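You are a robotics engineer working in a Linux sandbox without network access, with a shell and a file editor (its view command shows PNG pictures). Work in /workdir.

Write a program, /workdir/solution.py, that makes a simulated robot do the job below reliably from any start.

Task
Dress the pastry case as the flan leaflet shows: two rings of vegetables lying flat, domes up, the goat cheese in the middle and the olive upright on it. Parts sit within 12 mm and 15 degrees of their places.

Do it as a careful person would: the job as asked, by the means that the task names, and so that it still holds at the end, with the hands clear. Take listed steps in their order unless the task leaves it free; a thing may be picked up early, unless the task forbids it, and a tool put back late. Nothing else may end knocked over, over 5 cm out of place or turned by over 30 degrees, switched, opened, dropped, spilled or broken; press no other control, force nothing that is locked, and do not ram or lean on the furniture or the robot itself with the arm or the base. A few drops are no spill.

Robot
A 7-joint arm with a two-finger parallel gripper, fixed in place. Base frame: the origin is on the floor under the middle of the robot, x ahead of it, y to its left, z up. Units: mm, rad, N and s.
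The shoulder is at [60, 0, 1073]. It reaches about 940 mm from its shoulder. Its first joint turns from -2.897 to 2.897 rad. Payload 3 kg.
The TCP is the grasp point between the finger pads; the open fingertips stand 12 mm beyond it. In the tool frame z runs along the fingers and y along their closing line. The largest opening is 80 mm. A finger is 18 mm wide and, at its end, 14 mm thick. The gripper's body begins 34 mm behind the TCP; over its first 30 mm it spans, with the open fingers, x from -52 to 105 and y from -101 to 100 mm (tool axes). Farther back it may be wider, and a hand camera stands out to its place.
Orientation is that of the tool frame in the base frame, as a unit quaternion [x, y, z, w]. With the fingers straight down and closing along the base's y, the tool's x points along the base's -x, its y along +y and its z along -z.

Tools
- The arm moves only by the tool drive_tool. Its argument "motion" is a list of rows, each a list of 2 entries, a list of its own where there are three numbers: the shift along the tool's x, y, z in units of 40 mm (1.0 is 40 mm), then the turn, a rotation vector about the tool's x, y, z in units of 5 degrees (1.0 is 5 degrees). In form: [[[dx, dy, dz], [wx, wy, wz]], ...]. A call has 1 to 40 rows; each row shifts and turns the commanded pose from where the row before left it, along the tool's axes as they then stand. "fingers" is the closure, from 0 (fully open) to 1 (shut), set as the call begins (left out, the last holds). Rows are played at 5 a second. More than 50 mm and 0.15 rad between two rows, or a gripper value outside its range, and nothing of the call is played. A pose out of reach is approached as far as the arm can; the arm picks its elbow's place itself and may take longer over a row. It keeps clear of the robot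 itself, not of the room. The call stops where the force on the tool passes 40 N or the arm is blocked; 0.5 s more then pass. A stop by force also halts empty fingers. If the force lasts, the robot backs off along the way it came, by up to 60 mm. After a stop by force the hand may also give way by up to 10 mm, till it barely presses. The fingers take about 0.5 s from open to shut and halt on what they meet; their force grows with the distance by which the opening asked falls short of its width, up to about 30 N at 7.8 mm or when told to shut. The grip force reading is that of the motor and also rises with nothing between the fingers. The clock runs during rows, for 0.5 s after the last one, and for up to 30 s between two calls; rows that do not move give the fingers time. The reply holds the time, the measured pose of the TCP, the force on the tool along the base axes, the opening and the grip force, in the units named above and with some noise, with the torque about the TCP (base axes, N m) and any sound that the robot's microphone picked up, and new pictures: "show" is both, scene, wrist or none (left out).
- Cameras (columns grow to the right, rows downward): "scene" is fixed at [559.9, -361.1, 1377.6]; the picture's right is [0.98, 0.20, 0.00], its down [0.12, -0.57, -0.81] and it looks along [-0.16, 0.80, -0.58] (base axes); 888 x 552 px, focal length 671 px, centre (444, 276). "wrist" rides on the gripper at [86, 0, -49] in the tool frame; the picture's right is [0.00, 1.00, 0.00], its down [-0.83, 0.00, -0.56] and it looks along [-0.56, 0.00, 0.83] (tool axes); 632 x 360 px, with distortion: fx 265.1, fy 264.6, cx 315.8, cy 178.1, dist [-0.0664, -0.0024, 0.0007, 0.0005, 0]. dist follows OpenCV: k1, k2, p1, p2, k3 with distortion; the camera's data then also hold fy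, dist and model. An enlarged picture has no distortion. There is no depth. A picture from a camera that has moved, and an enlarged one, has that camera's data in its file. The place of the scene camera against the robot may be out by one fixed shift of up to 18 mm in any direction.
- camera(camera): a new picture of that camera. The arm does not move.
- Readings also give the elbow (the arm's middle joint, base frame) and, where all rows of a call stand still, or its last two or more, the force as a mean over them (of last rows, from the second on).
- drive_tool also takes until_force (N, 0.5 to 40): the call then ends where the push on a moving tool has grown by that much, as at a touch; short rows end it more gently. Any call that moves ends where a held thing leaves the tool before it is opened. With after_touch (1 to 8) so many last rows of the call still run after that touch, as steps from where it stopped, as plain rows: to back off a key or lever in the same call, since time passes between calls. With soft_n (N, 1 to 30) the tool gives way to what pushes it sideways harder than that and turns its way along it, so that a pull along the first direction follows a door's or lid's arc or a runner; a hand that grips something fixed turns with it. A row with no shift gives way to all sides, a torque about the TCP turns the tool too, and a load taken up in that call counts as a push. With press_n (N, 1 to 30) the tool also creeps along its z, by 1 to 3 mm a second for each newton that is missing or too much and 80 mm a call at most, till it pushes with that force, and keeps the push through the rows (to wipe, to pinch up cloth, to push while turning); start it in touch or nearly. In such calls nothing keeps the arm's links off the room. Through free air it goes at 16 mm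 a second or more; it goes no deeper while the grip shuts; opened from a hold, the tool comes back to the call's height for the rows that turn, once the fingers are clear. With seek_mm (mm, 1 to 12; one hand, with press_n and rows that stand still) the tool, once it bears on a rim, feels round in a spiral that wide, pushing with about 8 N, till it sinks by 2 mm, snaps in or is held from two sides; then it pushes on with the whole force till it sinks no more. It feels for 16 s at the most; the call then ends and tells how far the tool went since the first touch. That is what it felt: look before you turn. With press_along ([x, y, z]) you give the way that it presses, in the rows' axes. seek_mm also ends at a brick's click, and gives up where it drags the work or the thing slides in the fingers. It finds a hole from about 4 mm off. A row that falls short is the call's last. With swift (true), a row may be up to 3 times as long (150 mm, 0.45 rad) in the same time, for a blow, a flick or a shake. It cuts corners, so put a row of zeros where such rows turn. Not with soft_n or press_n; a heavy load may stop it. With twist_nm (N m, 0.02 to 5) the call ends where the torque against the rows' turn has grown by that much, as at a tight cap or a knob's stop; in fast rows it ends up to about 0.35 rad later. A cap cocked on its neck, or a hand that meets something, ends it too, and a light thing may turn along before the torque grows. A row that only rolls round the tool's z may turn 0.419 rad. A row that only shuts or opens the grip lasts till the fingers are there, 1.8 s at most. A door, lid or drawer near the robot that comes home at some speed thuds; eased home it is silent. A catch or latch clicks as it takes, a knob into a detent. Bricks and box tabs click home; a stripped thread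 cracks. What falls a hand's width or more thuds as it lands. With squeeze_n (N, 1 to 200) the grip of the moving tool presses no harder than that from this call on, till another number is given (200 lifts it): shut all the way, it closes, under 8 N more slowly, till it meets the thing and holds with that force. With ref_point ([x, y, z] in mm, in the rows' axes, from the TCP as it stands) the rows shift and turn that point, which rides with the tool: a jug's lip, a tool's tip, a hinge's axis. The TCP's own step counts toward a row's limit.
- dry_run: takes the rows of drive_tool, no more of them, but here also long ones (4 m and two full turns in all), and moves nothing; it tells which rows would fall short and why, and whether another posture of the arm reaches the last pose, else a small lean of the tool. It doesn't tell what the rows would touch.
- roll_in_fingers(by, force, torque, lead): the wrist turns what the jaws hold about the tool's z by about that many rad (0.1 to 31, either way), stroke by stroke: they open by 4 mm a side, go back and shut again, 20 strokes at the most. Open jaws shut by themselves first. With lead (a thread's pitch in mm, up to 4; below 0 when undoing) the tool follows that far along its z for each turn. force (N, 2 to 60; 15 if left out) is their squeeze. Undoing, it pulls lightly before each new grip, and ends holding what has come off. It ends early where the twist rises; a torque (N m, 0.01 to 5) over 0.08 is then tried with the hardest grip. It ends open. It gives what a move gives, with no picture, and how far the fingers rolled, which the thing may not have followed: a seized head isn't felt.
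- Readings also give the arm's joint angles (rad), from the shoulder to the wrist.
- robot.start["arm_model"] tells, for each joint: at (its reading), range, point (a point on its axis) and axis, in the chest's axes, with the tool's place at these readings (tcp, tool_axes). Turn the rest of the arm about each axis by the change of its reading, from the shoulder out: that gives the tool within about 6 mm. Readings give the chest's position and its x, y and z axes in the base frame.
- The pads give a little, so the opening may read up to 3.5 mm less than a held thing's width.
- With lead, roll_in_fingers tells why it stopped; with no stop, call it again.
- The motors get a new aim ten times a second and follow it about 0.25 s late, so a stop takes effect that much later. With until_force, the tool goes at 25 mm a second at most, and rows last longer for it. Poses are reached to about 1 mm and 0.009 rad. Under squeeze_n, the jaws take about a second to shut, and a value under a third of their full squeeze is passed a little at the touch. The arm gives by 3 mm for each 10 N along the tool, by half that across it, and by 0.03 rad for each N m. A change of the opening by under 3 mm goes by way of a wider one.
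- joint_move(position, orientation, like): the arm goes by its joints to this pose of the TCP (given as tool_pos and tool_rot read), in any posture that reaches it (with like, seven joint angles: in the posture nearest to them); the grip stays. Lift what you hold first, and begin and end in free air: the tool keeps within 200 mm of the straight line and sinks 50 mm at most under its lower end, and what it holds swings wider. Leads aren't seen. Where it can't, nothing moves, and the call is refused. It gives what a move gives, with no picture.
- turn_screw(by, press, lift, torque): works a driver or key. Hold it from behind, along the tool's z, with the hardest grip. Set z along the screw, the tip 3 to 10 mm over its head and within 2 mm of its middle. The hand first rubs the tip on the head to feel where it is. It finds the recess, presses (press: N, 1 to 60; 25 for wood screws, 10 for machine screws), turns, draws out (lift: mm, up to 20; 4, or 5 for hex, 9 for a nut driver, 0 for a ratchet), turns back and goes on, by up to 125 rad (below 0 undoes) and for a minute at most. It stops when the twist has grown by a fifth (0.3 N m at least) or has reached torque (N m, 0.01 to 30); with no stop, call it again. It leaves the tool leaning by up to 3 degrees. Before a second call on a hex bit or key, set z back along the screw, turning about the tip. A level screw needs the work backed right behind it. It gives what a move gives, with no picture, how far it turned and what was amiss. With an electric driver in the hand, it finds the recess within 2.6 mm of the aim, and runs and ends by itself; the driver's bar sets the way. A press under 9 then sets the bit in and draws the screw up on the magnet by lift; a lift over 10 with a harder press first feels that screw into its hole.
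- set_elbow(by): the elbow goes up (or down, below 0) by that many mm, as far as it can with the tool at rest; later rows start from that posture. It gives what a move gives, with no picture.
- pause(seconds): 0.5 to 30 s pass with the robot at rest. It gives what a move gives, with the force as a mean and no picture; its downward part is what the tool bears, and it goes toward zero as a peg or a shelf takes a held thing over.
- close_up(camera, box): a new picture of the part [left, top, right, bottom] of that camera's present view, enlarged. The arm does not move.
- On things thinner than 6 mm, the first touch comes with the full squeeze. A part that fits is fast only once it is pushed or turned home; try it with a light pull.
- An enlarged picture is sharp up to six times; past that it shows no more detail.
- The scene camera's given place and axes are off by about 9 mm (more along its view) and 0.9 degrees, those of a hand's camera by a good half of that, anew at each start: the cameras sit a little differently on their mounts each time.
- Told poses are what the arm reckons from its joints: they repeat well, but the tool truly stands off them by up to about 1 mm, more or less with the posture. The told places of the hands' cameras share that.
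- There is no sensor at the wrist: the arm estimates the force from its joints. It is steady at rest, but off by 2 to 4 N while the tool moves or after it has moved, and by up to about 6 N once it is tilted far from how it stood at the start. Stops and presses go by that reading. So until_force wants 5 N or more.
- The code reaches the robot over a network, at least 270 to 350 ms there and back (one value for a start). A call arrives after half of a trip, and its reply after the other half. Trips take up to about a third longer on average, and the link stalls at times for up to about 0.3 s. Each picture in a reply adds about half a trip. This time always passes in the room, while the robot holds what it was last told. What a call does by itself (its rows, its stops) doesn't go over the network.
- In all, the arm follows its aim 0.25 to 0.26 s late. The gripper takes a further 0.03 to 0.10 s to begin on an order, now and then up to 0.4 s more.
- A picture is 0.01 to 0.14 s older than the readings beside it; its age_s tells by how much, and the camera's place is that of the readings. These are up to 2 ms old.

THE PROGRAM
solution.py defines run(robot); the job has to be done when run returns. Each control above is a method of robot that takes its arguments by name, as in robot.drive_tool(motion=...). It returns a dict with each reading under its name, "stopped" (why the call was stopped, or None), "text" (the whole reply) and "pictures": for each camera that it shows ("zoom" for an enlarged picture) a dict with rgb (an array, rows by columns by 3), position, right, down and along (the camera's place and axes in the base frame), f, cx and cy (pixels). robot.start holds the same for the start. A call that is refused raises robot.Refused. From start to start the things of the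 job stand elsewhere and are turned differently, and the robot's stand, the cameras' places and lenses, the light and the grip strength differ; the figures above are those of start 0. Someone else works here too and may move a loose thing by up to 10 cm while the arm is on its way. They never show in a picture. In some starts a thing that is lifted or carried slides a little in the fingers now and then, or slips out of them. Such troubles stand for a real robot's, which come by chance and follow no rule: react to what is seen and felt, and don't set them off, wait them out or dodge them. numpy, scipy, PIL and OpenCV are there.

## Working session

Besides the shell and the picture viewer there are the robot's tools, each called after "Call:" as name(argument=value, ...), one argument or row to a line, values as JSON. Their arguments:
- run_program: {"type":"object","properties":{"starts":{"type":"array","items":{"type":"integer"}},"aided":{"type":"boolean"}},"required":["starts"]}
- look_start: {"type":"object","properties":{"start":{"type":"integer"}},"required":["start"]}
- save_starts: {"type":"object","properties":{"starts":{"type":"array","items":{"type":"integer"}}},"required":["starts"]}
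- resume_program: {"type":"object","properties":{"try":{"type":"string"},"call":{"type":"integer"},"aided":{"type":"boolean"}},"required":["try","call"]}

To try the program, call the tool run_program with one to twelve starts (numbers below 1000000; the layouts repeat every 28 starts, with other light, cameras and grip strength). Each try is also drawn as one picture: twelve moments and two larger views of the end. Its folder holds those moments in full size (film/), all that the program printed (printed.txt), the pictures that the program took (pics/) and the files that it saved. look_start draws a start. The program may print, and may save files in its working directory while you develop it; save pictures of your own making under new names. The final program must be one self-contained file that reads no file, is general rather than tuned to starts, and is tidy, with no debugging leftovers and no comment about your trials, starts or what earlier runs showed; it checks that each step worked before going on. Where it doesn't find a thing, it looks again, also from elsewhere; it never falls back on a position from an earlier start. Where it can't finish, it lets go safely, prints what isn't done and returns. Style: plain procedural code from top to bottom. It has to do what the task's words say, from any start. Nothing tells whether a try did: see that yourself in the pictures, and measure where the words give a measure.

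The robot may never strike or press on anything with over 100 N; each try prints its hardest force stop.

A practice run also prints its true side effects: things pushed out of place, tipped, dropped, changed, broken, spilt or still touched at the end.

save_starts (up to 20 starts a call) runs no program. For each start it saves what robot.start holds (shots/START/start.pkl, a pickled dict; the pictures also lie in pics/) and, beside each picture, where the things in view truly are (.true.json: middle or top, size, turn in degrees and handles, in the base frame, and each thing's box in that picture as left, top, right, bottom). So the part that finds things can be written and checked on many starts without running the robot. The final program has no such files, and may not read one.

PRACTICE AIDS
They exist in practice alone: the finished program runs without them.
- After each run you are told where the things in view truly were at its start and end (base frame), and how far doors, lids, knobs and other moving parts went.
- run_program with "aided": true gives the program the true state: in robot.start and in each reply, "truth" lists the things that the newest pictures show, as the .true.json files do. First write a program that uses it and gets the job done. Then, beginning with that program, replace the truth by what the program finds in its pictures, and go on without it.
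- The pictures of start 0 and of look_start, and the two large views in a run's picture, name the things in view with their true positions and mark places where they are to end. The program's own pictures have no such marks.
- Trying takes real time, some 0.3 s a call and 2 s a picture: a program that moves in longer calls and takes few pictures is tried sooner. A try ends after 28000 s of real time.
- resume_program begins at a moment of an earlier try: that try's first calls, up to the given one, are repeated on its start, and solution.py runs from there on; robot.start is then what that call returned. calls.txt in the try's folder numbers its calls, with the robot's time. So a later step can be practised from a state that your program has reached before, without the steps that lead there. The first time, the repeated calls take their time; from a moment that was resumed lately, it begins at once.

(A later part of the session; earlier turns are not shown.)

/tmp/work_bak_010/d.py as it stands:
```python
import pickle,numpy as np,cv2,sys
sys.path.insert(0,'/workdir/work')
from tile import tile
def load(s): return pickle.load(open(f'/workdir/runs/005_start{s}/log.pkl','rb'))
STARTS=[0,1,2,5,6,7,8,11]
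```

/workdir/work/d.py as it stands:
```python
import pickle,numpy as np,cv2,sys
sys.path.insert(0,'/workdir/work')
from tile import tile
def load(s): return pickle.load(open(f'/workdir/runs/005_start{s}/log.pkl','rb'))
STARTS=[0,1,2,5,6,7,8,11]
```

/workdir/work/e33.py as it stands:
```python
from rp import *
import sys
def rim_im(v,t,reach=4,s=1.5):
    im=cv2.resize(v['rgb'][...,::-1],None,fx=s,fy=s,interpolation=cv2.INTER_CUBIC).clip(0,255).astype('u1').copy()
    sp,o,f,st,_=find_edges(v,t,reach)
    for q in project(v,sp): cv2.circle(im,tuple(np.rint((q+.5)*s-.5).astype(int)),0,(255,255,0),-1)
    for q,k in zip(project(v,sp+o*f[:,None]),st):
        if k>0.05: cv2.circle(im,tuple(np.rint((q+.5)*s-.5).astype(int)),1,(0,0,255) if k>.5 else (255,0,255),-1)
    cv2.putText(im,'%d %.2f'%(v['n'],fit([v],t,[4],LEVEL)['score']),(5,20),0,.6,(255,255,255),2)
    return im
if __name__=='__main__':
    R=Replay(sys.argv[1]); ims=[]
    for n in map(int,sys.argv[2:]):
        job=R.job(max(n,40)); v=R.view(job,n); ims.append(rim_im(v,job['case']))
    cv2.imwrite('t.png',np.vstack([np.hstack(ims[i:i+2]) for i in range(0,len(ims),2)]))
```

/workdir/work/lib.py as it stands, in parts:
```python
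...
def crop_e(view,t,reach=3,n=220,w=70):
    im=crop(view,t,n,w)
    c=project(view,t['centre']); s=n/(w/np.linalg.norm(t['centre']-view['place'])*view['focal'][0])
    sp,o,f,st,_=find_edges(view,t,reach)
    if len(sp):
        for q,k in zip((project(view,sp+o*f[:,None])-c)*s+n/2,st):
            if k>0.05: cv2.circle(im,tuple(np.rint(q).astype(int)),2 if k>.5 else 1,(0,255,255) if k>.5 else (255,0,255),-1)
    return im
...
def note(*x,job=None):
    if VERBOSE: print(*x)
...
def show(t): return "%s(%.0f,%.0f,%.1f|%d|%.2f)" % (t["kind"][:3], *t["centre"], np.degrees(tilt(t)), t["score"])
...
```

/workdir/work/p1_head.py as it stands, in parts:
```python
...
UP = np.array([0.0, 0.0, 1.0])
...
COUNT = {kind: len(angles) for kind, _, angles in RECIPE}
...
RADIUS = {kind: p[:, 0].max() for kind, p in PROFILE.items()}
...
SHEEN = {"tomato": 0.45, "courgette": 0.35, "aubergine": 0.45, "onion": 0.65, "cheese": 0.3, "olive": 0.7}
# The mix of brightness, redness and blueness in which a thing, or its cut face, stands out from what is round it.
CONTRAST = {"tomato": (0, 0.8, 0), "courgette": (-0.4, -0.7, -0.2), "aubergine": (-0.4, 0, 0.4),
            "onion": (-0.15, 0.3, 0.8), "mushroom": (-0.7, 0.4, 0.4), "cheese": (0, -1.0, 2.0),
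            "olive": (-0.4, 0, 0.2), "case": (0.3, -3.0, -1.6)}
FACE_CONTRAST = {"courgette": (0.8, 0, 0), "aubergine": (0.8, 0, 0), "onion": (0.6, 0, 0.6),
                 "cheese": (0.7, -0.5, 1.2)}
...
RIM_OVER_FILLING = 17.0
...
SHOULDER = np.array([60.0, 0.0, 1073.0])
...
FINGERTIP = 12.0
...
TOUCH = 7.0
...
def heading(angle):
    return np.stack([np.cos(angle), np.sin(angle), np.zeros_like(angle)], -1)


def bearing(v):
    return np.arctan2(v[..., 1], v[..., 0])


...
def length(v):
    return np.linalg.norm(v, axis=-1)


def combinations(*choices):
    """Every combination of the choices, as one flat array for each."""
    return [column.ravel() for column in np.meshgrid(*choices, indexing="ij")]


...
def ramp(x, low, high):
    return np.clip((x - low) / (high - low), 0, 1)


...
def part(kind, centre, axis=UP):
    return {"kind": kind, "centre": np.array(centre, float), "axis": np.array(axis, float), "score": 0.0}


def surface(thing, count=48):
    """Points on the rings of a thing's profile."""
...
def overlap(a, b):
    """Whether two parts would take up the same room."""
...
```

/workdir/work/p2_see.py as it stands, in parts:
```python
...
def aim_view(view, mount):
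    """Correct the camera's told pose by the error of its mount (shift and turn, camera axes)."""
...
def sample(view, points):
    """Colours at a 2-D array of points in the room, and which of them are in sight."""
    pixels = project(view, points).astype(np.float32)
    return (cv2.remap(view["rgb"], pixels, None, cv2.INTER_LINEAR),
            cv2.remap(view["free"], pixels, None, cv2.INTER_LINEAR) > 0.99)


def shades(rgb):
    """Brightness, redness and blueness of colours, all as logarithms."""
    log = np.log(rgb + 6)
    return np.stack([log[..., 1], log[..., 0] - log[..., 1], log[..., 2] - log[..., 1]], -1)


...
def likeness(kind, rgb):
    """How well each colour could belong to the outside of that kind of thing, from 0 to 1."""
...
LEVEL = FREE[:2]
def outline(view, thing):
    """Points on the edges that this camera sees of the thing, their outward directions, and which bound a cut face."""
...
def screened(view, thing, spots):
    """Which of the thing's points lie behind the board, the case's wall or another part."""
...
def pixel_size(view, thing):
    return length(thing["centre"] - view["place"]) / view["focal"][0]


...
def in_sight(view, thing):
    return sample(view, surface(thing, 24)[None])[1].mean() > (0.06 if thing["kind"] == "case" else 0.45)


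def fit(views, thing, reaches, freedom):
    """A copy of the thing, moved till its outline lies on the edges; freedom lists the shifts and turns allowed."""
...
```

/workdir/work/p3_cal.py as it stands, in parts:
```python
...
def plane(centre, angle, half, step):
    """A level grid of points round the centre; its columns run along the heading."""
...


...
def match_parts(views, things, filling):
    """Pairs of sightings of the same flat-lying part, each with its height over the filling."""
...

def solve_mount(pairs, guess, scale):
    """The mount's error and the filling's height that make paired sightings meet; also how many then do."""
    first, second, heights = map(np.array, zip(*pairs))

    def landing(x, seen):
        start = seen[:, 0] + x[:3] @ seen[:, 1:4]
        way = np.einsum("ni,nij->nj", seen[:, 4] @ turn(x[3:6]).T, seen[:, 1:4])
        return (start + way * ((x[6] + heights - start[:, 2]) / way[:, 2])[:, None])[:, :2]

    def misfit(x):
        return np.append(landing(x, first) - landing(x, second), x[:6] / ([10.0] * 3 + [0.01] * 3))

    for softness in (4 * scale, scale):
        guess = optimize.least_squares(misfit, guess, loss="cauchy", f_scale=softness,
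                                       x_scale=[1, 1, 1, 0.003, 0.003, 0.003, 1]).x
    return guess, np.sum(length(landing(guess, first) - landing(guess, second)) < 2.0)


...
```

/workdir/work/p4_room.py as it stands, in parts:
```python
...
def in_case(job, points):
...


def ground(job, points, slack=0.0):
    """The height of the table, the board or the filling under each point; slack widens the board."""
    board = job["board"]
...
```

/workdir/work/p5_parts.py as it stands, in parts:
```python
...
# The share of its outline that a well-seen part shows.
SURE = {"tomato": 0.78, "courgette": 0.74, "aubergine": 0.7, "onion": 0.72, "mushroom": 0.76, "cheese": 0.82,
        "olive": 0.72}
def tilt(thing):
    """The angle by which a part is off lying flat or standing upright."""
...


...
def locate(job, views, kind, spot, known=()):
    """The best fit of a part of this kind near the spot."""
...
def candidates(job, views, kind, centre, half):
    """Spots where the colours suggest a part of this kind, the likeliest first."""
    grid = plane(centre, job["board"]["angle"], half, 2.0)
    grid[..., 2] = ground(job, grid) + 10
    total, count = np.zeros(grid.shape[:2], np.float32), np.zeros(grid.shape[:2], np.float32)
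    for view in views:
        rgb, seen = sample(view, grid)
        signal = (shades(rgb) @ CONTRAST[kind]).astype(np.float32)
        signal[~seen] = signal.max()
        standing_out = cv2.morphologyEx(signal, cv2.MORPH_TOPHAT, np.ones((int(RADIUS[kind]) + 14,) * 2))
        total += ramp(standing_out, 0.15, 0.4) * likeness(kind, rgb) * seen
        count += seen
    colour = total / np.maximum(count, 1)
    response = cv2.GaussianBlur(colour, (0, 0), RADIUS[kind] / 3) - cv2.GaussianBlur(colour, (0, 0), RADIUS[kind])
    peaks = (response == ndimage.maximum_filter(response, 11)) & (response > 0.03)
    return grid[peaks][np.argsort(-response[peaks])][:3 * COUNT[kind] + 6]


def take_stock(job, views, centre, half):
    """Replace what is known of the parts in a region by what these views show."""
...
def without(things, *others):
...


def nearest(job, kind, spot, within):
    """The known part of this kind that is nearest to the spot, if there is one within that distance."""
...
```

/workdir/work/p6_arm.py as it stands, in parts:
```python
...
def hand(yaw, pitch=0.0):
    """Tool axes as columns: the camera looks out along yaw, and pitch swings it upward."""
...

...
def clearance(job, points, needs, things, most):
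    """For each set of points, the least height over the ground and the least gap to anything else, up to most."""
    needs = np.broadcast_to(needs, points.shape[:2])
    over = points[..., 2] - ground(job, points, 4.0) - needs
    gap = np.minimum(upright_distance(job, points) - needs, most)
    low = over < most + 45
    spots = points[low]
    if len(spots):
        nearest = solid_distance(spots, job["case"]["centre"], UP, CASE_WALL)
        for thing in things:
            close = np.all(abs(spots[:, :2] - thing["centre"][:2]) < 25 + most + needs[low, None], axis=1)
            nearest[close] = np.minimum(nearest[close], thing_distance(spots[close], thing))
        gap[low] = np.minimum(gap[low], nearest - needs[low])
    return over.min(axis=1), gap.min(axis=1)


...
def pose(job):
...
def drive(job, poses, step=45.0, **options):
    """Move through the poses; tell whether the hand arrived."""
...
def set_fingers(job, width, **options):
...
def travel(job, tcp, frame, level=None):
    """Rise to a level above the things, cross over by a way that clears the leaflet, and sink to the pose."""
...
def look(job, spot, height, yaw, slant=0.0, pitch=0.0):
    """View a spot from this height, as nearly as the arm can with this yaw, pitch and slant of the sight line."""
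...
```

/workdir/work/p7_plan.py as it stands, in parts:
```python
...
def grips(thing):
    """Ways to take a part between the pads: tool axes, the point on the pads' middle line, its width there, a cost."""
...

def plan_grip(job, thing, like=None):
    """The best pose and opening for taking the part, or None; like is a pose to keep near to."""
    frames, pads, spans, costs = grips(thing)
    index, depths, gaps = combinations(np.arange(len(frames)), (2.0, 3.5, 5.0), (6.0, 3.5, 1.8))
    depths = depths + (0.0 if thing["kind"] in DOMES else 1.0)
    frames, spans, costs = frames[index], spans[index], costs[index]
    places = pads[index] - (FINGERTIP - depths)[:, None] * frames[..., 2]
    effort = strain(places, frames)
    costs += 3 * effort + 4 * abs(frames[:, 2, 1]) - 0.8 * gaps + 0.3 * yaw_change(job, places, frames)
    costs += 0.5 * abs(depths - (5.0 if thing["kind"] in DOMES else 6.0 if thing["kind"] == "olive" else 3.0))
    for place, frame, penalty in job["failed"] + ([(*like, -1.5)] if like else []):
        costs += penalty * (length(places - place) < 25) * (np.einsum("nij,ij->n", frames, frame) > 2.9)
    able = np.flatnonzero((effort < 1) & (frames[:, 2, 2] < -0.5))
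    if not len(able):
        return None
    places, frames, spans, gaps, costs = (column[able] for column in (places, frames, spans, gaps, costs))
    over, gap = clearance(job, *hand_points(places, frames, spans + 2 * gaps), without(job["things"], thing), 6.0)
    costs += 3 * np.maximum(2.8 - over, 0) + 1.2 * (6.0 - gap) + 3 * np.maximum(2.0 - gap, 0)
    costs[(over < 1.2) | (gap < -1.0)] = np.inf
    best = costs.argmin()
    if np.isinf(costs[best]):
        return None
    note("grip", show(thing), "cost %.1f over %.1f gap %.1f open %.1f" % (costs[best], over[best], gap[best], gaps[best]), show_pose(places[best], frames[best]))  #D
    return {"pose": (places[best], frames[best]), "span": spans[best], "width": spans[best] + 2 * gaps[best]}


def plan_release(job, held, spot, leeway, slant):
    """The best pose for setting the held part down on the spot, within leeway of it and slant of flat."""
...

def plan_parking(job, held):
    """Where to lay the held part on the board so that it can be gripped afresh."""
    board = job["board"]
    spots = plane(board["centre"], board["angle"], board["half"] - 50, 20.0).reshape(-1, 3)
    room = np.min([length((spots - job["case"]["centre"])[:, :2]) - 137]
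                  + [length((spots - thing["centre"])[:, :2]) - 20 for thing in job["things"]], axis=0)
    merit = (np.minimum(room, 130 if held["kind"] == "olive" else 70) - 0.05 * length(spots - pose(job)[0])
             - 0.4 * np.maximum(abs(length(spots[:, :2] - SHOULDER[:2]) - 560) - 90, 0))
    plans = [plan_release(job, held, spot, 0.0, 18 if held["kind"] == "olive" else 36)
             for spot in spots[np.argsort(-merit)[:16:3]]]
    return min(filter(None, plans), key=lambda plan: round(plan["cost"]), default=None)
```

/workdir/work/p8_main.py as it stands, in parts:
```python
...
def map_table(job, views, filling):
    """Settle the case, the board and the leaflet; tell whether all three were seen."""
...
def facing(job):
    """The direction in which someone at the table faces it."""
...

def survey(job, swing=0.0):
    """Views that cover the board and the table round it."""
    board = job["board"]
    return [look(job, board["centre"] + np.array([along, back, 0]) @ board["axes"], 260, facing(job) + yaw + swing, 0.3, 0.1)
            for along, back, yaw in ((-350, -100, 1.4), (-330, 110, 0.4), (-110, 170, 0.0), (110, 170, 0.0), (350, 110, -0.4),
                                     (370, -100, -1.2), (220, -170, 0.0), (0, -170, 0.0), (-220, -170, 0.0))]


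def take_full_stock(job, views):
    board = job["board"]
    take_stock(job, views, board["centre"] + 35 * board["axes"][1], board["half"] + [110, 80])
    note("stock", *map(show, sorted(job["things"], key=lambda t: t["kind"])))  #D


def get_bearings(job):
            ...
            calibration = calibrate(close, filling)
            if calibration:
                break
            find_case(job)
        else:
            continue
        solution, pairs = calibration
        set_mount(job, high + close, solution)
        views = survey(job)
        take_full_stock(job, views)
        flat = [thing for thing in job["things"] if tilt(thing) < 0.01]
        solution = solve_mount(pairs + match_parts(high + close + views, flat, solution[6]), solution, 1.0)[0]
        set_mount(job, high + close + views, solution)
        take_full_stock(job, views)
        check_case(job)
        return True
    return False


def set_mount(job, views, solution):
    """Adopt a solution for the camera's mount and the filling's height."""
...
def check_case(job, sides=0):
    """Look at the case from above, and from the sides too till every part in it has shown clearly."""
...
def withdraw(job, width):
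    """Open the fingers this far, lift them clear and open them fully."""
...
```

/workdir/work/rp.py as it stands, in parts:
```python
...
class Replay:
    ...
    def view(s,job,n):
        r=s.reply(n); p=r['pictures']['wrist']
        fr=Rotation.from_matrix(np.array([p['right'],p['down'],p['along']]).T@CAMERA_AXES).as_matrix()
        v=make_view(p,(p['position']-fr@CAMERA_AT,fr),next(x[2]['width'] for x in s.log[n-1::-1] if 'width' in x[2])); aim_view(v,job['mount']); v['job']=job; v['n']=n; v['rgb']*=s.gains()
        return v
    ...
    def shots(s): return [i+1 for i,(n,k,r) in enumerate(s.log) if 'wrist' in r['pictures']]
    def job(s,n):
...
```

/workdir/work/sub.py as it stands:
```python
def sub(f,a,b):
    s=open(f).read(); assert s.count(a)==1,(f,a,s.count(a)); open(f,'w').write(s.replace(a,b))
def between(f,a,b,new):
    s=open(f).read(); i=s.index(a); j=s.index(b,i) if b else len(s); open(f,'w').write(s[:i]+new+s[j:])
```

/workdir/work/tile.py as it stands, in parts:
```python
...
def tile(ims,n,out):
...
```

```bash
cd /workdir/work; sed -i "s/v\['rgb'\]\*=s.gains()/v['rgb']*=s.gains()/" rp.py; cat > e46.py <<'E'
from e33 import *
R=Replay('015_start39'); job=R.job(303); a=[rim_im(R.view(job,n),job['case'],4,1) for n in (305,342)]
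R=Replay('015_start68'); job=R.job(342); t=nearest(job,'mushroom',np.array([414,668,758]),20)
b=[]
for n in R.shots():
    if 342<n<=356:
        v=R.view(job,n)
        if in_sight(v,t): f=fit([v],t,[4,2.5,2],LEVEL); b.append(crop_e(v,f,2,180,80)); print(n,show(f))
R=Replay('015_start40'); job=R.job(258); t=nearest(job,'aubergine',np.array([369,200,766]),20)
for n in R.shots():
    if n<237:
        j=R.job(max(n,40)); v=R.view(j,n); 
        if not nearest(j,'aubergine',t['centre'],20): print('lost by',n); break
print([ (n,round(fit([R.view(job,n)],t,[4,2.5,2],LEVEL)['score'],2)) for n in R.shots() if n<40 and in_sight(R.view(job,n),t)])
b=np.hstack(b); a=np.hstack(a); W=max(a.shape[1],b.shape[1])
cv2.imwrite('t.png',np.vstack([np.pad(x,((0,0),(0,W-x.shape[1]),(0,0))) for x in (a,b)]))
E
rm -f t.png; python e46.py; grep '] stock' ../runs/015_start40/out.txt | head -2 | grep -o 'aub([^)]*)' | tr '\n' ' '
```

```text
344 mus(414,668,758.7|0|0.46)
346 mus(414,667,758.7|0|0.94)
348 mus(415,669,758.7|0|0.24)
350 mus(414,669,758.7|0|0.94)
352 mus(415,668,758.7|0|0.59)
354 mus(414,668,758.7|0|0.40)
356 mus(414,668,758.7|0|0.48)
lost by 3
[(3, np.float64(0.84)), (5, np.float64(0.88)), (9, np.float64(0.83)), (13, np.float64(0.85)), (33, np.float64(0.91)), (35, np.float64(0.88))]
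aub(615,472,759.2|0|0.80) aub(599,218,771.2|0|0.76) aub(678,257,771.2|0|0.74) 
```

View /workdir/work/t.png

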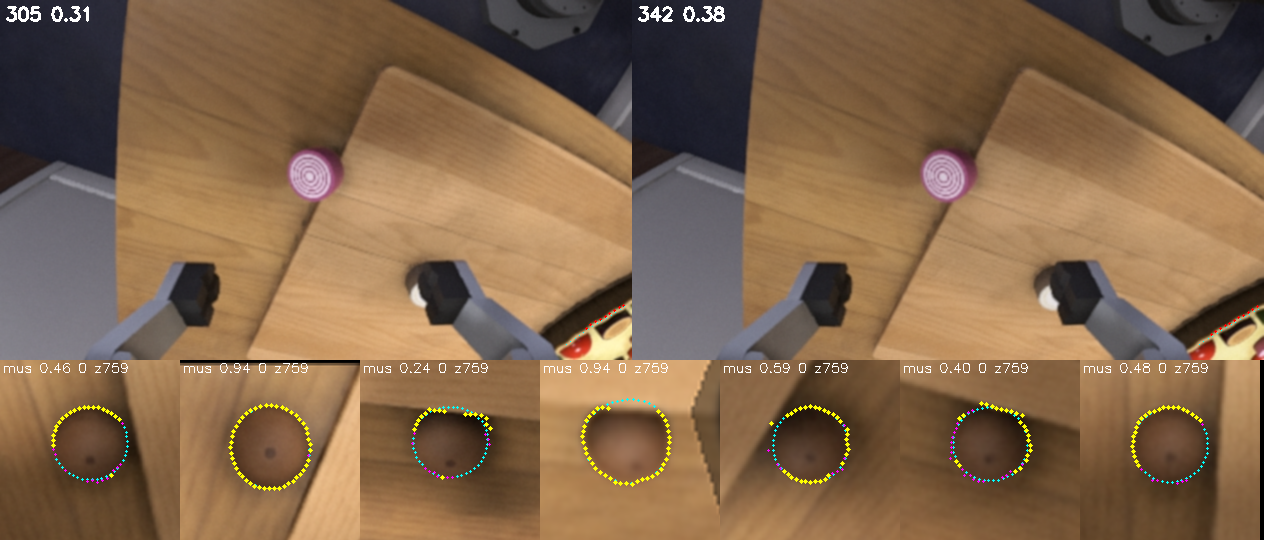

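```bash
cd /workdir/work; cat > e47.py <<'E'
# colours just inside and outside the outlines of known parts
from rp import *
D={}
runs=['015_start%d'%s for s in (94,41,91,40,39,88,90,36,68,37,63,84)]+['012_start%d'%s for s in (0,3,4,5)]
for run in runs:
    R=Replay(run); R.job(50); keys=sorted(R.jobs)
    for n in R.shots()[9::2]:
        j0=R.job(max(n,40)); nx=[k for k in keys if k>n]
        if not nx: continue
        j1=R.job(nx[0]); v=R.view(j0,n)
        for t in j0['things']:
            u=nearest(j1,t['kind'],t['centre'],2)
            if u is None or length(t['centre']-v['place'])>330 or not in_sight(v,t): continue
            f=fit([v],t,[2.5],LEVEL)
            if length(f['centre']-t['centre'])<1.5: t=f
            sp,o,cut=outline(v,t); px=pixel_size(v,t); d=max(1.5*px,1.0)
            sp=sp-SHEEN.get(t['kind'],0)*o
            rgb,seen=sample(v,sp[:,None]+np.array([-3,-1,1,3])[:,None]*d*o[:,None]); ok=seen.all(1)&~screened(v,t,sp)&~cut
            if ok.sum()>10: D.setdefault(t['kind'],[]).append((run,n,bool(in_case(j0,t['centre'])),rgb[ok]))
pickle.dump(D,open('edges.pkl','wb')); print({k:len(x) for k,x in D.items()})
E
python e47.py; cat > e48.py <<'E'
from lib import *
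D=pickle.load(open('edges.pkl','rb'))
for k,x in D.items():
    def ev(w):
        return np.array([np.mean(ramp(ramp((d@w),0.06,0.28)*c,0.1,0.7)) for d,c in P])
    P=[(shades(r[:,1])-shades(r[:,2]),np.maximum(likeness(k,r[:,0]),likeness(k,r[:,1]))) for *_,r in x]
    d=np.concatenate([p[0] for p in P]); w0=np.array(CONTRAST[k],float)
    e=ev(w0); print(k,'diff',np.percentile(d,[10,50,90],axis=0).T.round(2).tolist(),'colour %.2f'%np.mean(np.concatenate([p[1] for p in P])),'now',w0,np.percentile(e,[1,5,25,50]))
    best=[]
    for w in np.array(combinations(np.arange(-.8,.41,.2),np.arange(-1.5,1.6,.5),np.arange(-1.5,2.1,.5))).T:
        if length(w*[2,1,1])<=max(1.9,length(w0*[2,1,1]))+.01: e=ev(w) if len(P)<10 else np.array([np.mean(ramp(ramp((d@w),0.06,0.28)*c,0.1,0.7)) for d,c in P[::3]]); best.append((np.percentile(e,[2,5,15,50]).mean(),w))
    for s,w in sorted(best,key=lambda b:-b[0])[:2]: print('    ',w,np.percentile(ev(w),[1,5,25,50]))
E
python e48.py
```

```text
{'mushroom': 590, 'courgette': 1536, 'tomato': 1458, 'onion': 632, 'aubergine': 979, 'olive': 142, 'cheese': 135}
mushroom diff [[-1.01, -0.59, -0.23], [0.05, 0.12, 0.21], [-0.13, -0.03, 0.04]] colour 0.98 now [-0.7  0.4  0.4] [0.   0.65 0.89 1.  ]
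     [-0.6  1.   1. ] [0.   0.7  0.93 1.  ]
     [-0.8  1.   0. ] [0.   0.68 0.92 1.  ]
courgette diff [[-0.81, -0.41, 0.04], [-0.32, -0.14, -0.03], [-0.45, -0.23, -0.11]] colour 0.97 now [-0.4 -0.7 -0.2] [0.   0.45 0.76 0.91]
     [-0.2 -1.5 -1. ] [0.21 0.76 0.96 1.  ]
     [-0.2 -1.  -1.5] [0.22 0.76 0.95 1.  ]
tomato diff [[-1.0, -0.72, -0.33], [0.44, 0.61, 0.76], [-0.24, -0.09, 0.05]] colour 0.99 now [0.  0.8 0. ] [0.41 0.9  1.   1.  ]
     [ 0.2  1.5 -1. ] [0.44 0.93 1.   1.  ]
     [-0.   1.5  0. ] [0.43 0.93 1.   1.  ]
onion diff [[-0.93, -0.46, -0.01], [0.13, 0.27, 0.39], [0.07, 0.29, 0.46]] colour 0.90 now [-0.15  0.3   0.8 ] [0.   0.22 0.8  1.  ]
     [-0.4  1.5  0.5] [0.01 0.27 0.89 1.  ]
     [-0.2  1.5  1. ] [0.01 0.28 0.91 1.  ]
aubergine diff [[-1.09, -0.56, -0.16], [0.02, 0.08, 0.18], [-0.06, 0.06, 0.24]] colour 0.77 now [-0.4  0.   0.4] [0.   0.14 0.52 0.71]
     [-0.8  1.   0. ] [0.   0.25 0.73 0.85]
     [-0.6  1.   1. ] [0.   0.26 0.73 0.85]
olive diff [[-1.31, -0.96, -0.54], [-0.06, 0.03, 0.13], [-0.12, 0.14, 0.3]] colour 0.89 now [-0.4  0.   0.2] [0.56 0.71 0.85 0.94]
     [-0.6  1.   1. ] [0.65 0.72 0.89 0.98]
     [-0.8  0.5  0.5] [0.67 0.72 0.89 0.98]
cheese diff [[-0.59, -0.13, 0.36], [-0.16, -0.06, 0.03], [0.01, 0.15, 0.24]] colour 0.90 now [ 0. -1.  2.] [0.01 0.22 0.51 0.85]
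     [-0.4 -0.5  2. ] [0.01 0.36 0.79 0.96]
     [-0.4 -1.   1.5] [0.01 0.35 0.74 0.92]
```

```bash
cd /workdir/work; cat > e49.py <<'E'
from rp import *
import lib
R=Replay('015_start68'); job=R.job(342); t=nearest(job,'mushroom',np.array([414,668,758]),20)
V=[R.view(job,n) for n in (344,348,352,354,356)]
for v in V:
    sp,o,cut=outline(v,t); px=pixel_size(v,t); rgb,_=sample(v,sp[:,None]+np.array([-1.5,1.5])[:,None]*px*o[:,None]); d=shades(rgb[:,0])-shades(rgb[:,1])
    m=(d@np.array([-.7,.4,.4])<.15)&~screened(v,t,sp); print(v['n'],m.sum(),np.median(d[m],0),np.median(shades(rgb[m,0]),0),np.median(likeness('mushroom',rgb[m,0])))
for w in ((-.7,.4,.4),(-.6,1,1),(-.5,1.2,1.2),(-.5,1.5,1.5),(-.4,1,1.6),(-.6,1.5,1.0)):
    CONTRAST['mushroom']=w; print(w,np.array([fit([v],t,[4,2.5,2],LEVEL)['score'] for v in V]))
R=Replay('015_start40'); job=R.job(258); t=nearest(job,'aubergine',np.array([369,200,766]),20)
job=R.job(40); V=[R.view(job,n) for n in R.shots() if 20<n<38]; b=job['board']
c=candidates(job,V,'aubergine',b['centre']+35*b['axes'][1],b['half']+[130,100]); print(length((c-t['centre'])[:,:2]).round())
job['things']=[]; i=length((c-t['centre'])[:,:2]).argmin(); print(c[i],show(t),show(locate(job,V,'aubergine',c[i])))
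tile([crop_e(v,t,2,200,100) for v in V if in_sight(v,t)],4,'t.png')
E
rm -f t.png; python e49.py
```

```text
344 28 [-0.06  0.04  0.04] [ 3.93  0.36 -0.37] 1.0
348 30 [-0.06  0.03  0.04] [ 4.25  0.34 -0.34] 1.0
352 14 [-0.1   0.04 -0.  ] [ 4.04  0.32 -0.32] 1.0
354 28 [-0.13  0.03  0.04] [ 4.11  0.34 -0.37] 1.0
356 24 [-0.01  0.04  0.03] [ 4.02  0.35 -0.37] 1.0
(-0.7, 0.4, 0.4) [0.46 0.24 0.59 0.4  0.48]
(-0.6, 1, 1) [0.55 0.39 0.63 0.52 0.53]
(-0.5, 1.2, 1.2) [0.57 0.43 0.61 0.5  0.53]
(-0.5, 1.5, 1.5) [0.65 0.51 0.65 0.6  0.57]
(-0.4, 1, 1.6) [0.54 0.46 0.5  0.47 0.43]
(-0.6, 1.5, 1.0) [0.6  0.44 0.68 0.57 0.57]
[213. 298. 179. 355. 330.  63. 351. 270. 403. 233. 173.  79. 541. 527. 531. 154. 624. 557.]
[306.96 188.04 760.66] aub(369,199,766.5|25|0.80) aub(324,194,759.2|0|0.03)
```

View /workdir/work/t.png

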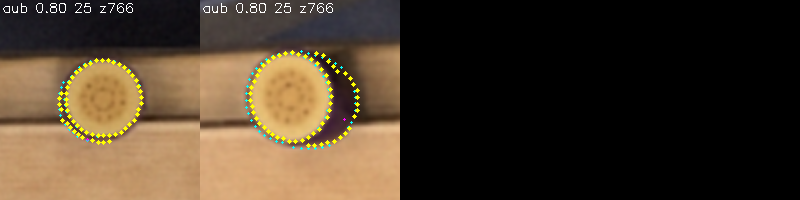

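```bash
cd /workdir/work; cat > e50.py <<'E'
# true and false scores for two sets of contrasts
from rp import *
import sys
NEW={"courgette":(-0.35,-1.3,-0.8),"aubergine":(-0.6,0.8,0.6),"onion":(-0.25,1.0,0.8),"mushroom":(-0.6,1.4,1.2),"cheese":(-0.3,-0.7,2.0)}
if sys.argv[1]=='new': CONTRAST.update(NEW)
T={};F={};M=[];T2={};F2={}
for s in (94,41,91,40,39,88,90,36,68,37,63,84):
    R=Replay('015_start%d'%s); job=R.job(40); b=job['board']; true=job['things']
    V=[R.view(job,n) for n in R.shots() if 20<n<38]
    je=R.job(9999); sh=R.shots(); W=[R.view(je,n) for n in sh[-4:]]
    for jb,vs,cen,half,TT,FF in ((job,V,b['centre']+35*b['axes'][1],b['half']+[130,100],T,F),(je,W[:1],je['case']['centre'],(155,155),T2,F2)):
      for k in NEW:
        c=candidates(jb,vs,k,cen,half); mine=[t for t in jb['things'] if t['kind']==k]
        for t in mine:
            TT.setdefault(k,[]).append(fit(vs,t,[4,2.5,2],LEVEL)['score'])
            if jb is job and length((c-t['centre'])[:,:2]).min()>20: M.append((s,k))
        for p in c[:10]:
            if any(length((t['centre']-p)[:2])<RADIUS[t['kind']]+5 for t in jb['things']): continue
            f=locate(jb,vs,k,p)
            if not any(overlap(f,t) for t in jb['things']) and not (s in(40,68) and length(f['centre']-[369,200,766])<25): FF.setdefault(k,[]).append(f['score'])
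for k in NEW: print(k[:3],'true',np.percentile(T[k],[0,10,50]),'false',np.sort(F.get(k,[0]))[-3:],'| flan true',np.percentile(T2[k],[0,10,50]),'false',np.sort(F2.get(k,[0]))[-3:])
print(M)
E
export OMP_NUM_THREADS=1; (python e50.py old > o1.txt 2>&1 &  python e50.py new > o2.txt 2>&1; wait); cat o1.txt o2.txt
```

```text
cou true [0.78 0.84 0.92] false [0.17 0.21 0.21] | flan true [0.73 0.77 0.86] false [0]
aub true [0.73 0.76 0.83] false [0.06 0.07 0.08] | flan true [0.55 0.74 0.81] false [0.2  0.24 0.24]
oni true [0.68 0.74 0.86] false [0.07] | flan true [0.46 0.52 0.84] false [0]
mus true [0.76 0.83 0.93] false [0.34 0.34 0.41] | flan true [0.76 0.81 0.89] false [0.16 0.22 0.23]
che true [1.17 1.22 1.33] false [0.53 0.54 0.55] | flan true [0.78 0.86 1.  ] false [0.02 0.05 0.06]
[(90, 'aubergine')]
cou true [0.79 0.86 0.92] false [0.2  0.21 0.23] | flan true [0.76 0.82 0.88] false [0.16 0.16 0.2 ]
aub true [0.73 0.77 0.84] false [0.06 0.08 0.12] | flan true [0.57 0.76 0.85] false [0.25 0.3  0.37]
oni true [0.68 0.75 0.87] false [0] | flan true [0.46 0.52 0.87] false [0]
mus true [0.78 0.85 0.94] false [0.31 0.34 0.36] | flan true [0.81 0.83 0.91] false [0.2 0.2 0.2]
che true [1.18 1.2  1.41] false [0.53 0.53 0.55] | flan true [0.78 0.91 1.03] false [0. 0. 0.]
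[(90, 'aubergine')]
```

```bash
cd /workdir/work; python - <<'E'
from sub import *
between('p1_head.py','CONTRAST = {"tomato"','FACE_CONTRAST','''CONTRAST = {"tomato": (0, 0.8, 0), "courgette": (-0.35, -1.3, -0.8), "aubergine": (-0.6, 0.8, 0.6),
            "onion": (-0.25, 1.0, 0.8), "mushroom": (-0.6, 1.4, 1.2), "cheese": (-0.3, -0.7, 2.0),
            "olive": (-0.4, 0, 0.2), "case": (0.3, -3.0, -1.6)}
''')
sub('p5_parts.py','"cheese": 0.82','"cheese": 0.88')
E
cat > e51.py <<'E'
from rp import *
for s in (94,41,91,40,39,88,90,36,68,37,63,84):
    R=Replay('015_start%d'%s); job=R.job(40); b=job['board']; true=list(job['things'])
    if s in (40,68): true.append(part('aubergine',[369,200,766]))
    o=[]
    for lo in (20,0):
        V=[R.view(job,n) for n in R.shots() if lo<n<38]; m=[]
        for k in COUNT:
            c=candidates(job,V,k,b['centre']+35*b['axes'][1],b['half']+[130,100])
            d=[length((c-t['centre'])[:,:2]) for t in true if t['kind']==k]
            m+=['%s MISS %.0f'%(k[:3],x.min()) for x in d if x.min()>19]+['%s rank %d/%d'%(k[:3],x.argmin(),len(c)) for x in d if x.min()<=19 and x.argmin()>COUNT[k]+3]
        o.append(m)
    print(s,o)
E
python e51.py
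```

```text
94 [[], []]
41 [[], []]
91 [['aub rank 15/18'], ['aub rank 9/18']]
40 [['aub MISS 62'], []]
39 [['aub rank 10/18', 'aub rank 8/18'], ['aub rank 9/18']]
88 [[], []]
90 [['aub MISS 75'], []]
36 [['aub rank 12/18'], []]
68 [['aub MISS 52', 'aub rank 9/18'], []]
37 [[], []]
63 [['aub rank 13/18'], ['aub rank 9/18']]
84 [['aub rank 15/18'], ['aub rank 13/18']]
```

```bash
cd /workdir/work; cp -r /workdir/work /tmp/work_bak_1715 2>/dev/null; python - <<'E'
from sub import *
# --- height by touch
sub('p3_cal.py','''def solve_mount(pairs, guess, scale):
    """The mount's error and the filling's height that make paired sightings meet; also how many then do."""
''','''def solve_mount(pairs, guess, scale, felt=False):
    """The mount's error and the filling's height (kept, if it was felt) that make paired sightings meet; how many do."""
''')
sub('p3_cal.py','''    def misfit(x):
        return np.append(landing(x, first) - landing(x, second), x[:6] / ([10.0] * 3 + [0.01] * 3))

    for softness in (4 * scale, scale):
        guess = optimize.least_squares(misfit, guess, loss="cauchy", f_scale=softness,
                                       x_scale=[1, 1, 1, 0.003, 0.003, 0.003, 1]).x
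''','''    def misfit(x):
        return np.append(landing(x, first) - landing(x, second), x[:6] / ([10.0] * 3 + [0.01] * 3))

    free = np.append(np.full(6, np.inf), 0.2 if felt else np.inf)
    for softness in (4 * scale, scale):
        guess = optimize.least_squares(misfit, guess, bounds=(guess - free, guess + free), loss="cauchy",
                                       f_scale=softness, x_scale=[1, 1, 1, 0.003, 0.003, 0.003, 1]).x
''')
sub('p5_parts.py','[:3 * COUNT[kind] + 6]','[:4 * COUNT[kind] + 6]')
sub('p6_arm.py','ground(job, points, 4.0) - needs','ground(job, points, 3.0) - needs')
# --- grips
sub('p7_plan.py','''def plan_grip(job, thing, like=None):
    """The best pose and opening for taking the part, or None; like is a pose to keep near to."""
    frames, pads, spans, costs = grips(thing)
    index, depths, gaps = combinations(np.arange(len(frames)), (2.0, 3.5, 5.0), (6.0, 3.5, 1.8))
''','''def plan_grip(job, thing, like=None):
    """The best pose and opening for taking the part, or None; like is a pose to keep near to."""
    centred = best_grip(job, thing, like, (0.0,))
    if centred and centred["cost"] < 3.0:
        return centred
    return min(filter(None, (centred, best_grip(job, thing, like, (-4.0, 4.0)))), key=lambda grip: grip["cost"], default=None)


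def best_grip(job, thing, like, offsets):
    """The best of the grips that have the part this far off the pads' middle line, or None."""
    frames, pads, spans, costs = grips(thing)
    index, depths, gaps, offsets = combinations(np.arange(len(frames)), (2.0, 3.5, 5.0), (6.0, 3.5, 1.8), offsets)
''')
sub('p7_plan.py','''    places = pads[index] - (FINGERTIP - depths)[:, None] * frames[..., 2]
''','''    places = pads[index] - (FINGERTIP - depths)[:, None] * frames[..., 2] - offsets[:, None] * frames[..., 0]
''')
sub('p7_plan.py','''- 0.8 * gaps + 0.3 * yaw_change''','''- 0.8 * gaps + abs(offsets) + 0.3 * yaw_change''')
sub('p7_plan.py','''"width": spans[best] + 2 * gaps[best]}''','''"width": spans[best] + 2 * gaps[best],
            "cost": costs[best]}''')
between('p7_plan.py','def plan_parking(',None,'''def free_spots(job, room_wanted):
    """Spots on the board within easy reach, those with the most room round them and near the hand first."""
    board = job["board"]
    spots = plane(board["centre"], board["angle"], board["half"] - 50, 20.0).reshape(-1, 3)
    room = np.min([length((spots - job["case"]["centre"])[:, :2]) - 137]
                  + [length((spots - thing["centre"])[:, :2]) - 20 for thing in job["things"]], axis=0)
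    merit = (np.minimum(room, room_wanted) - 0.05 * length(spots - pose(job)[0])
             - 0.4 * np.maximum(abs(length(spots[:, :2] - SHOULDER[:2]) - 560) - 90, 0))
    return spots[np.argsort(-merit)]


def plan_parking(job, held):
    """Where to lay the held part on the board so that it can be gripped afresh."""
    room, slant = (130, 18) if held["kind"] == "olive" else (70, 36)
    plans = [plan_release(job, held, spot, 0.0, slant) for spot in free_spots(job, room)[:16:3]]
    return min(filter(None, plans), key=lambda plan: round(plan["cost"]), default=None)
''')
# --- survey and bearings
between('p8_main.py','def survey(','def take_full_stock','''def survey(job, variant=0):
    """Views that cover the board and the table round it; each variant looks from other angles."""
    board = job["board"]
    swing, slant = 0.5 * ((variant + 1) % 3 - 1), 0.3 + 0.25 * (variant % 2)
    return [look(job, board["centre"] + np.array([along, back, 0]) @ board["axes"], 260, facing(job) + yaw + swing, slant, 0.1)
            for along, back, yaw in ((-350, -100, 1.4), (-330, 110, 0.4), (-110, 170, 0.0), (110, 170, 0.0), (350, 110, -0.4),
                                     (370, -100, -1.2), (220, -170, 0.0), (0, -170, 0.0), (-220, -170, 0.0))]


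def feel_board(job):
    """Touch a bare spot of the board lightly with the fingertips; by how much it is higher than it looked, or None."""
    spot = free_spots(job, 70)[0]
    frame = hand(bearing(spot))
    take_stock(job, [look(job, spot, 170, bearing(spot), 0.4)], spot, (75, 75))
    if any(length((thing["centre"] - spot)[:2]) < 50 for thing in job["things"]):
        return None
    set_fingers(job, 10.0)
    level = spot + FINGERTIP * UP
    travel(job, level + 30 * UP, frame)
    drive(job, [(level + 6 * UP, frame)], 3.0, until_force=TOUCH)
    drive(job, [(level - 7 * UP, frame)], 0.4, until_force=TOUCH)
    rise = pose(job)[0][2] - level[2] if job["reading"]["stopped"] else None
    note("felt", spot, rise, job["reading"]["force"], job["reading"]["text"][:200])  #D
    withdraw(job, 10.0)
    return rise if rise is not None and abs(rise) < 6 else None


''')
between('p8_main.py','''        views = survey(job)
''','''        check_case(job)
        return True''','''        views = high + close + survey(job)
        take_full_stock(job, views)
        flat = [thing for thing in job["things"] if tilt(thing) < 0.01]
        pairs += match_parts(views, flat, solution[6])
        rise = feel_board(job)
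        solution[6] += rise or 0.0
        set_mount(job, views, solve_mount(pairs, solution, 1.0, rise is not None)[0])
        take_full_stock(job, views)
''')
sub('p8_main.py','''    for view in views:
        aim_view(view, job["mount"])
    map_table(job, views, np.append(job["case"]["centre"][:2], solution[6]))
''','''    for view in views:
        aim_view(view, job["mount"])
    rise = solution[6] + RIM_OVER_FILLING - job["case"]["centre"][2]
    for thing in job["things"]:
        thing["centre"] = thing["centre"] + rise * UP
    map_table(job, views, np.append(job["case"]["centre"][:2], solution[6]))
''')
E
grep -n 'def approach' -A40 p8_main.py | head -5; python - <<'E'
from rp import *
import time
R=Replay('015_start36'); job=R.job(401); t=[x for x in job['things'] if x['kind']=='olive'][0]
import lib; lib.VERBOSE=True
t0=time.process_time(); g=plan_grip(job,t); print(time.process_time()-t0,(t['centre']-g['pose'][0])@g['pose'][1])
lib.VERBOSE=False
# olive beside the board's edge, upright or lying
rng=np.random.default_rng(1); b=job['board']; job['things']=without(job['things'],t); job['failed']=[]
res=[]
for i in range(40):
    side=rng.integers(4); out=b['axes'][side%2]*(1 if side<2 else -1); al=b['axes'][1-side%2]
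    lying=i%4>0; a=rng.uniform(0,np.pi); ax=heading(a) if lying else UP
    o=part('olive',np.zeros(3),ax); ext=-(surface(o)@out).min()
    c=b['centre']+out*(b['half'][side%2]+ext+rng.uniform(0,4))+al*rng.uniform(-.8,.8)*b['half'][1-side%2]; c[2]=b['centre'][2]-12+(8.5 if lying else 10)
    o['centre']=c; g=plan_grip(job,o); res.append((lying,int(np.degrees(np.arccos(abs(ax@out)))),None if g is None else round(g['cost'])))
print(sorted(res,key=lambda r:r[:2]))
E
```

```text
222:def approach(job, thing):
223-    """Look at the part from two sides and hover over it; the part as now seen and the grip for it, or None."""
224-    kind, spot = thing["kind"], thing["centre"]
225-    grip = plan_grip(job, thing)
226-    yaw = lean_and_yaw(*grip["pose"])[1] if grip else facing(job)
grip oli(568,188,760.2|0|0.79) cost -0.7 over 5.2 gap 6.0 open 6.0 yaw 135 lean 0 strain 0.0
3.6404970390000004 [-4.   0.   7.5]
[(False, 90, 0), (False, 90, -1), (False, 90, 1), (False, 90, -2), (False, 90, -4), (False, 90, -3), (False, 90, -2), (False, 90, 1), (False, 90, -1), (False, 90, -1), (True, 1, 5), (True, 1, None), (True, 3, None), (True, 8, None), (True, 12, None), (True, 20, None), (True, 20, None), (True, 22, None), (True, 22, None), (True, 23, None), (True, 29, None), (True, 29, None), (True, 34, None), (True, 38, None), (True, 43, None), (True, 48, None), (True, 51, None), (True, 52, None), (True, 53, None), (True, 59, None), (True, 60, None), (True, 64, None), (True, 69, None), (True, 74, None), (True, 76, None), (True, 79, None), (True, 79, None), (True, 80, None), (True, 82, 14), (True, 85, 17)]
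```

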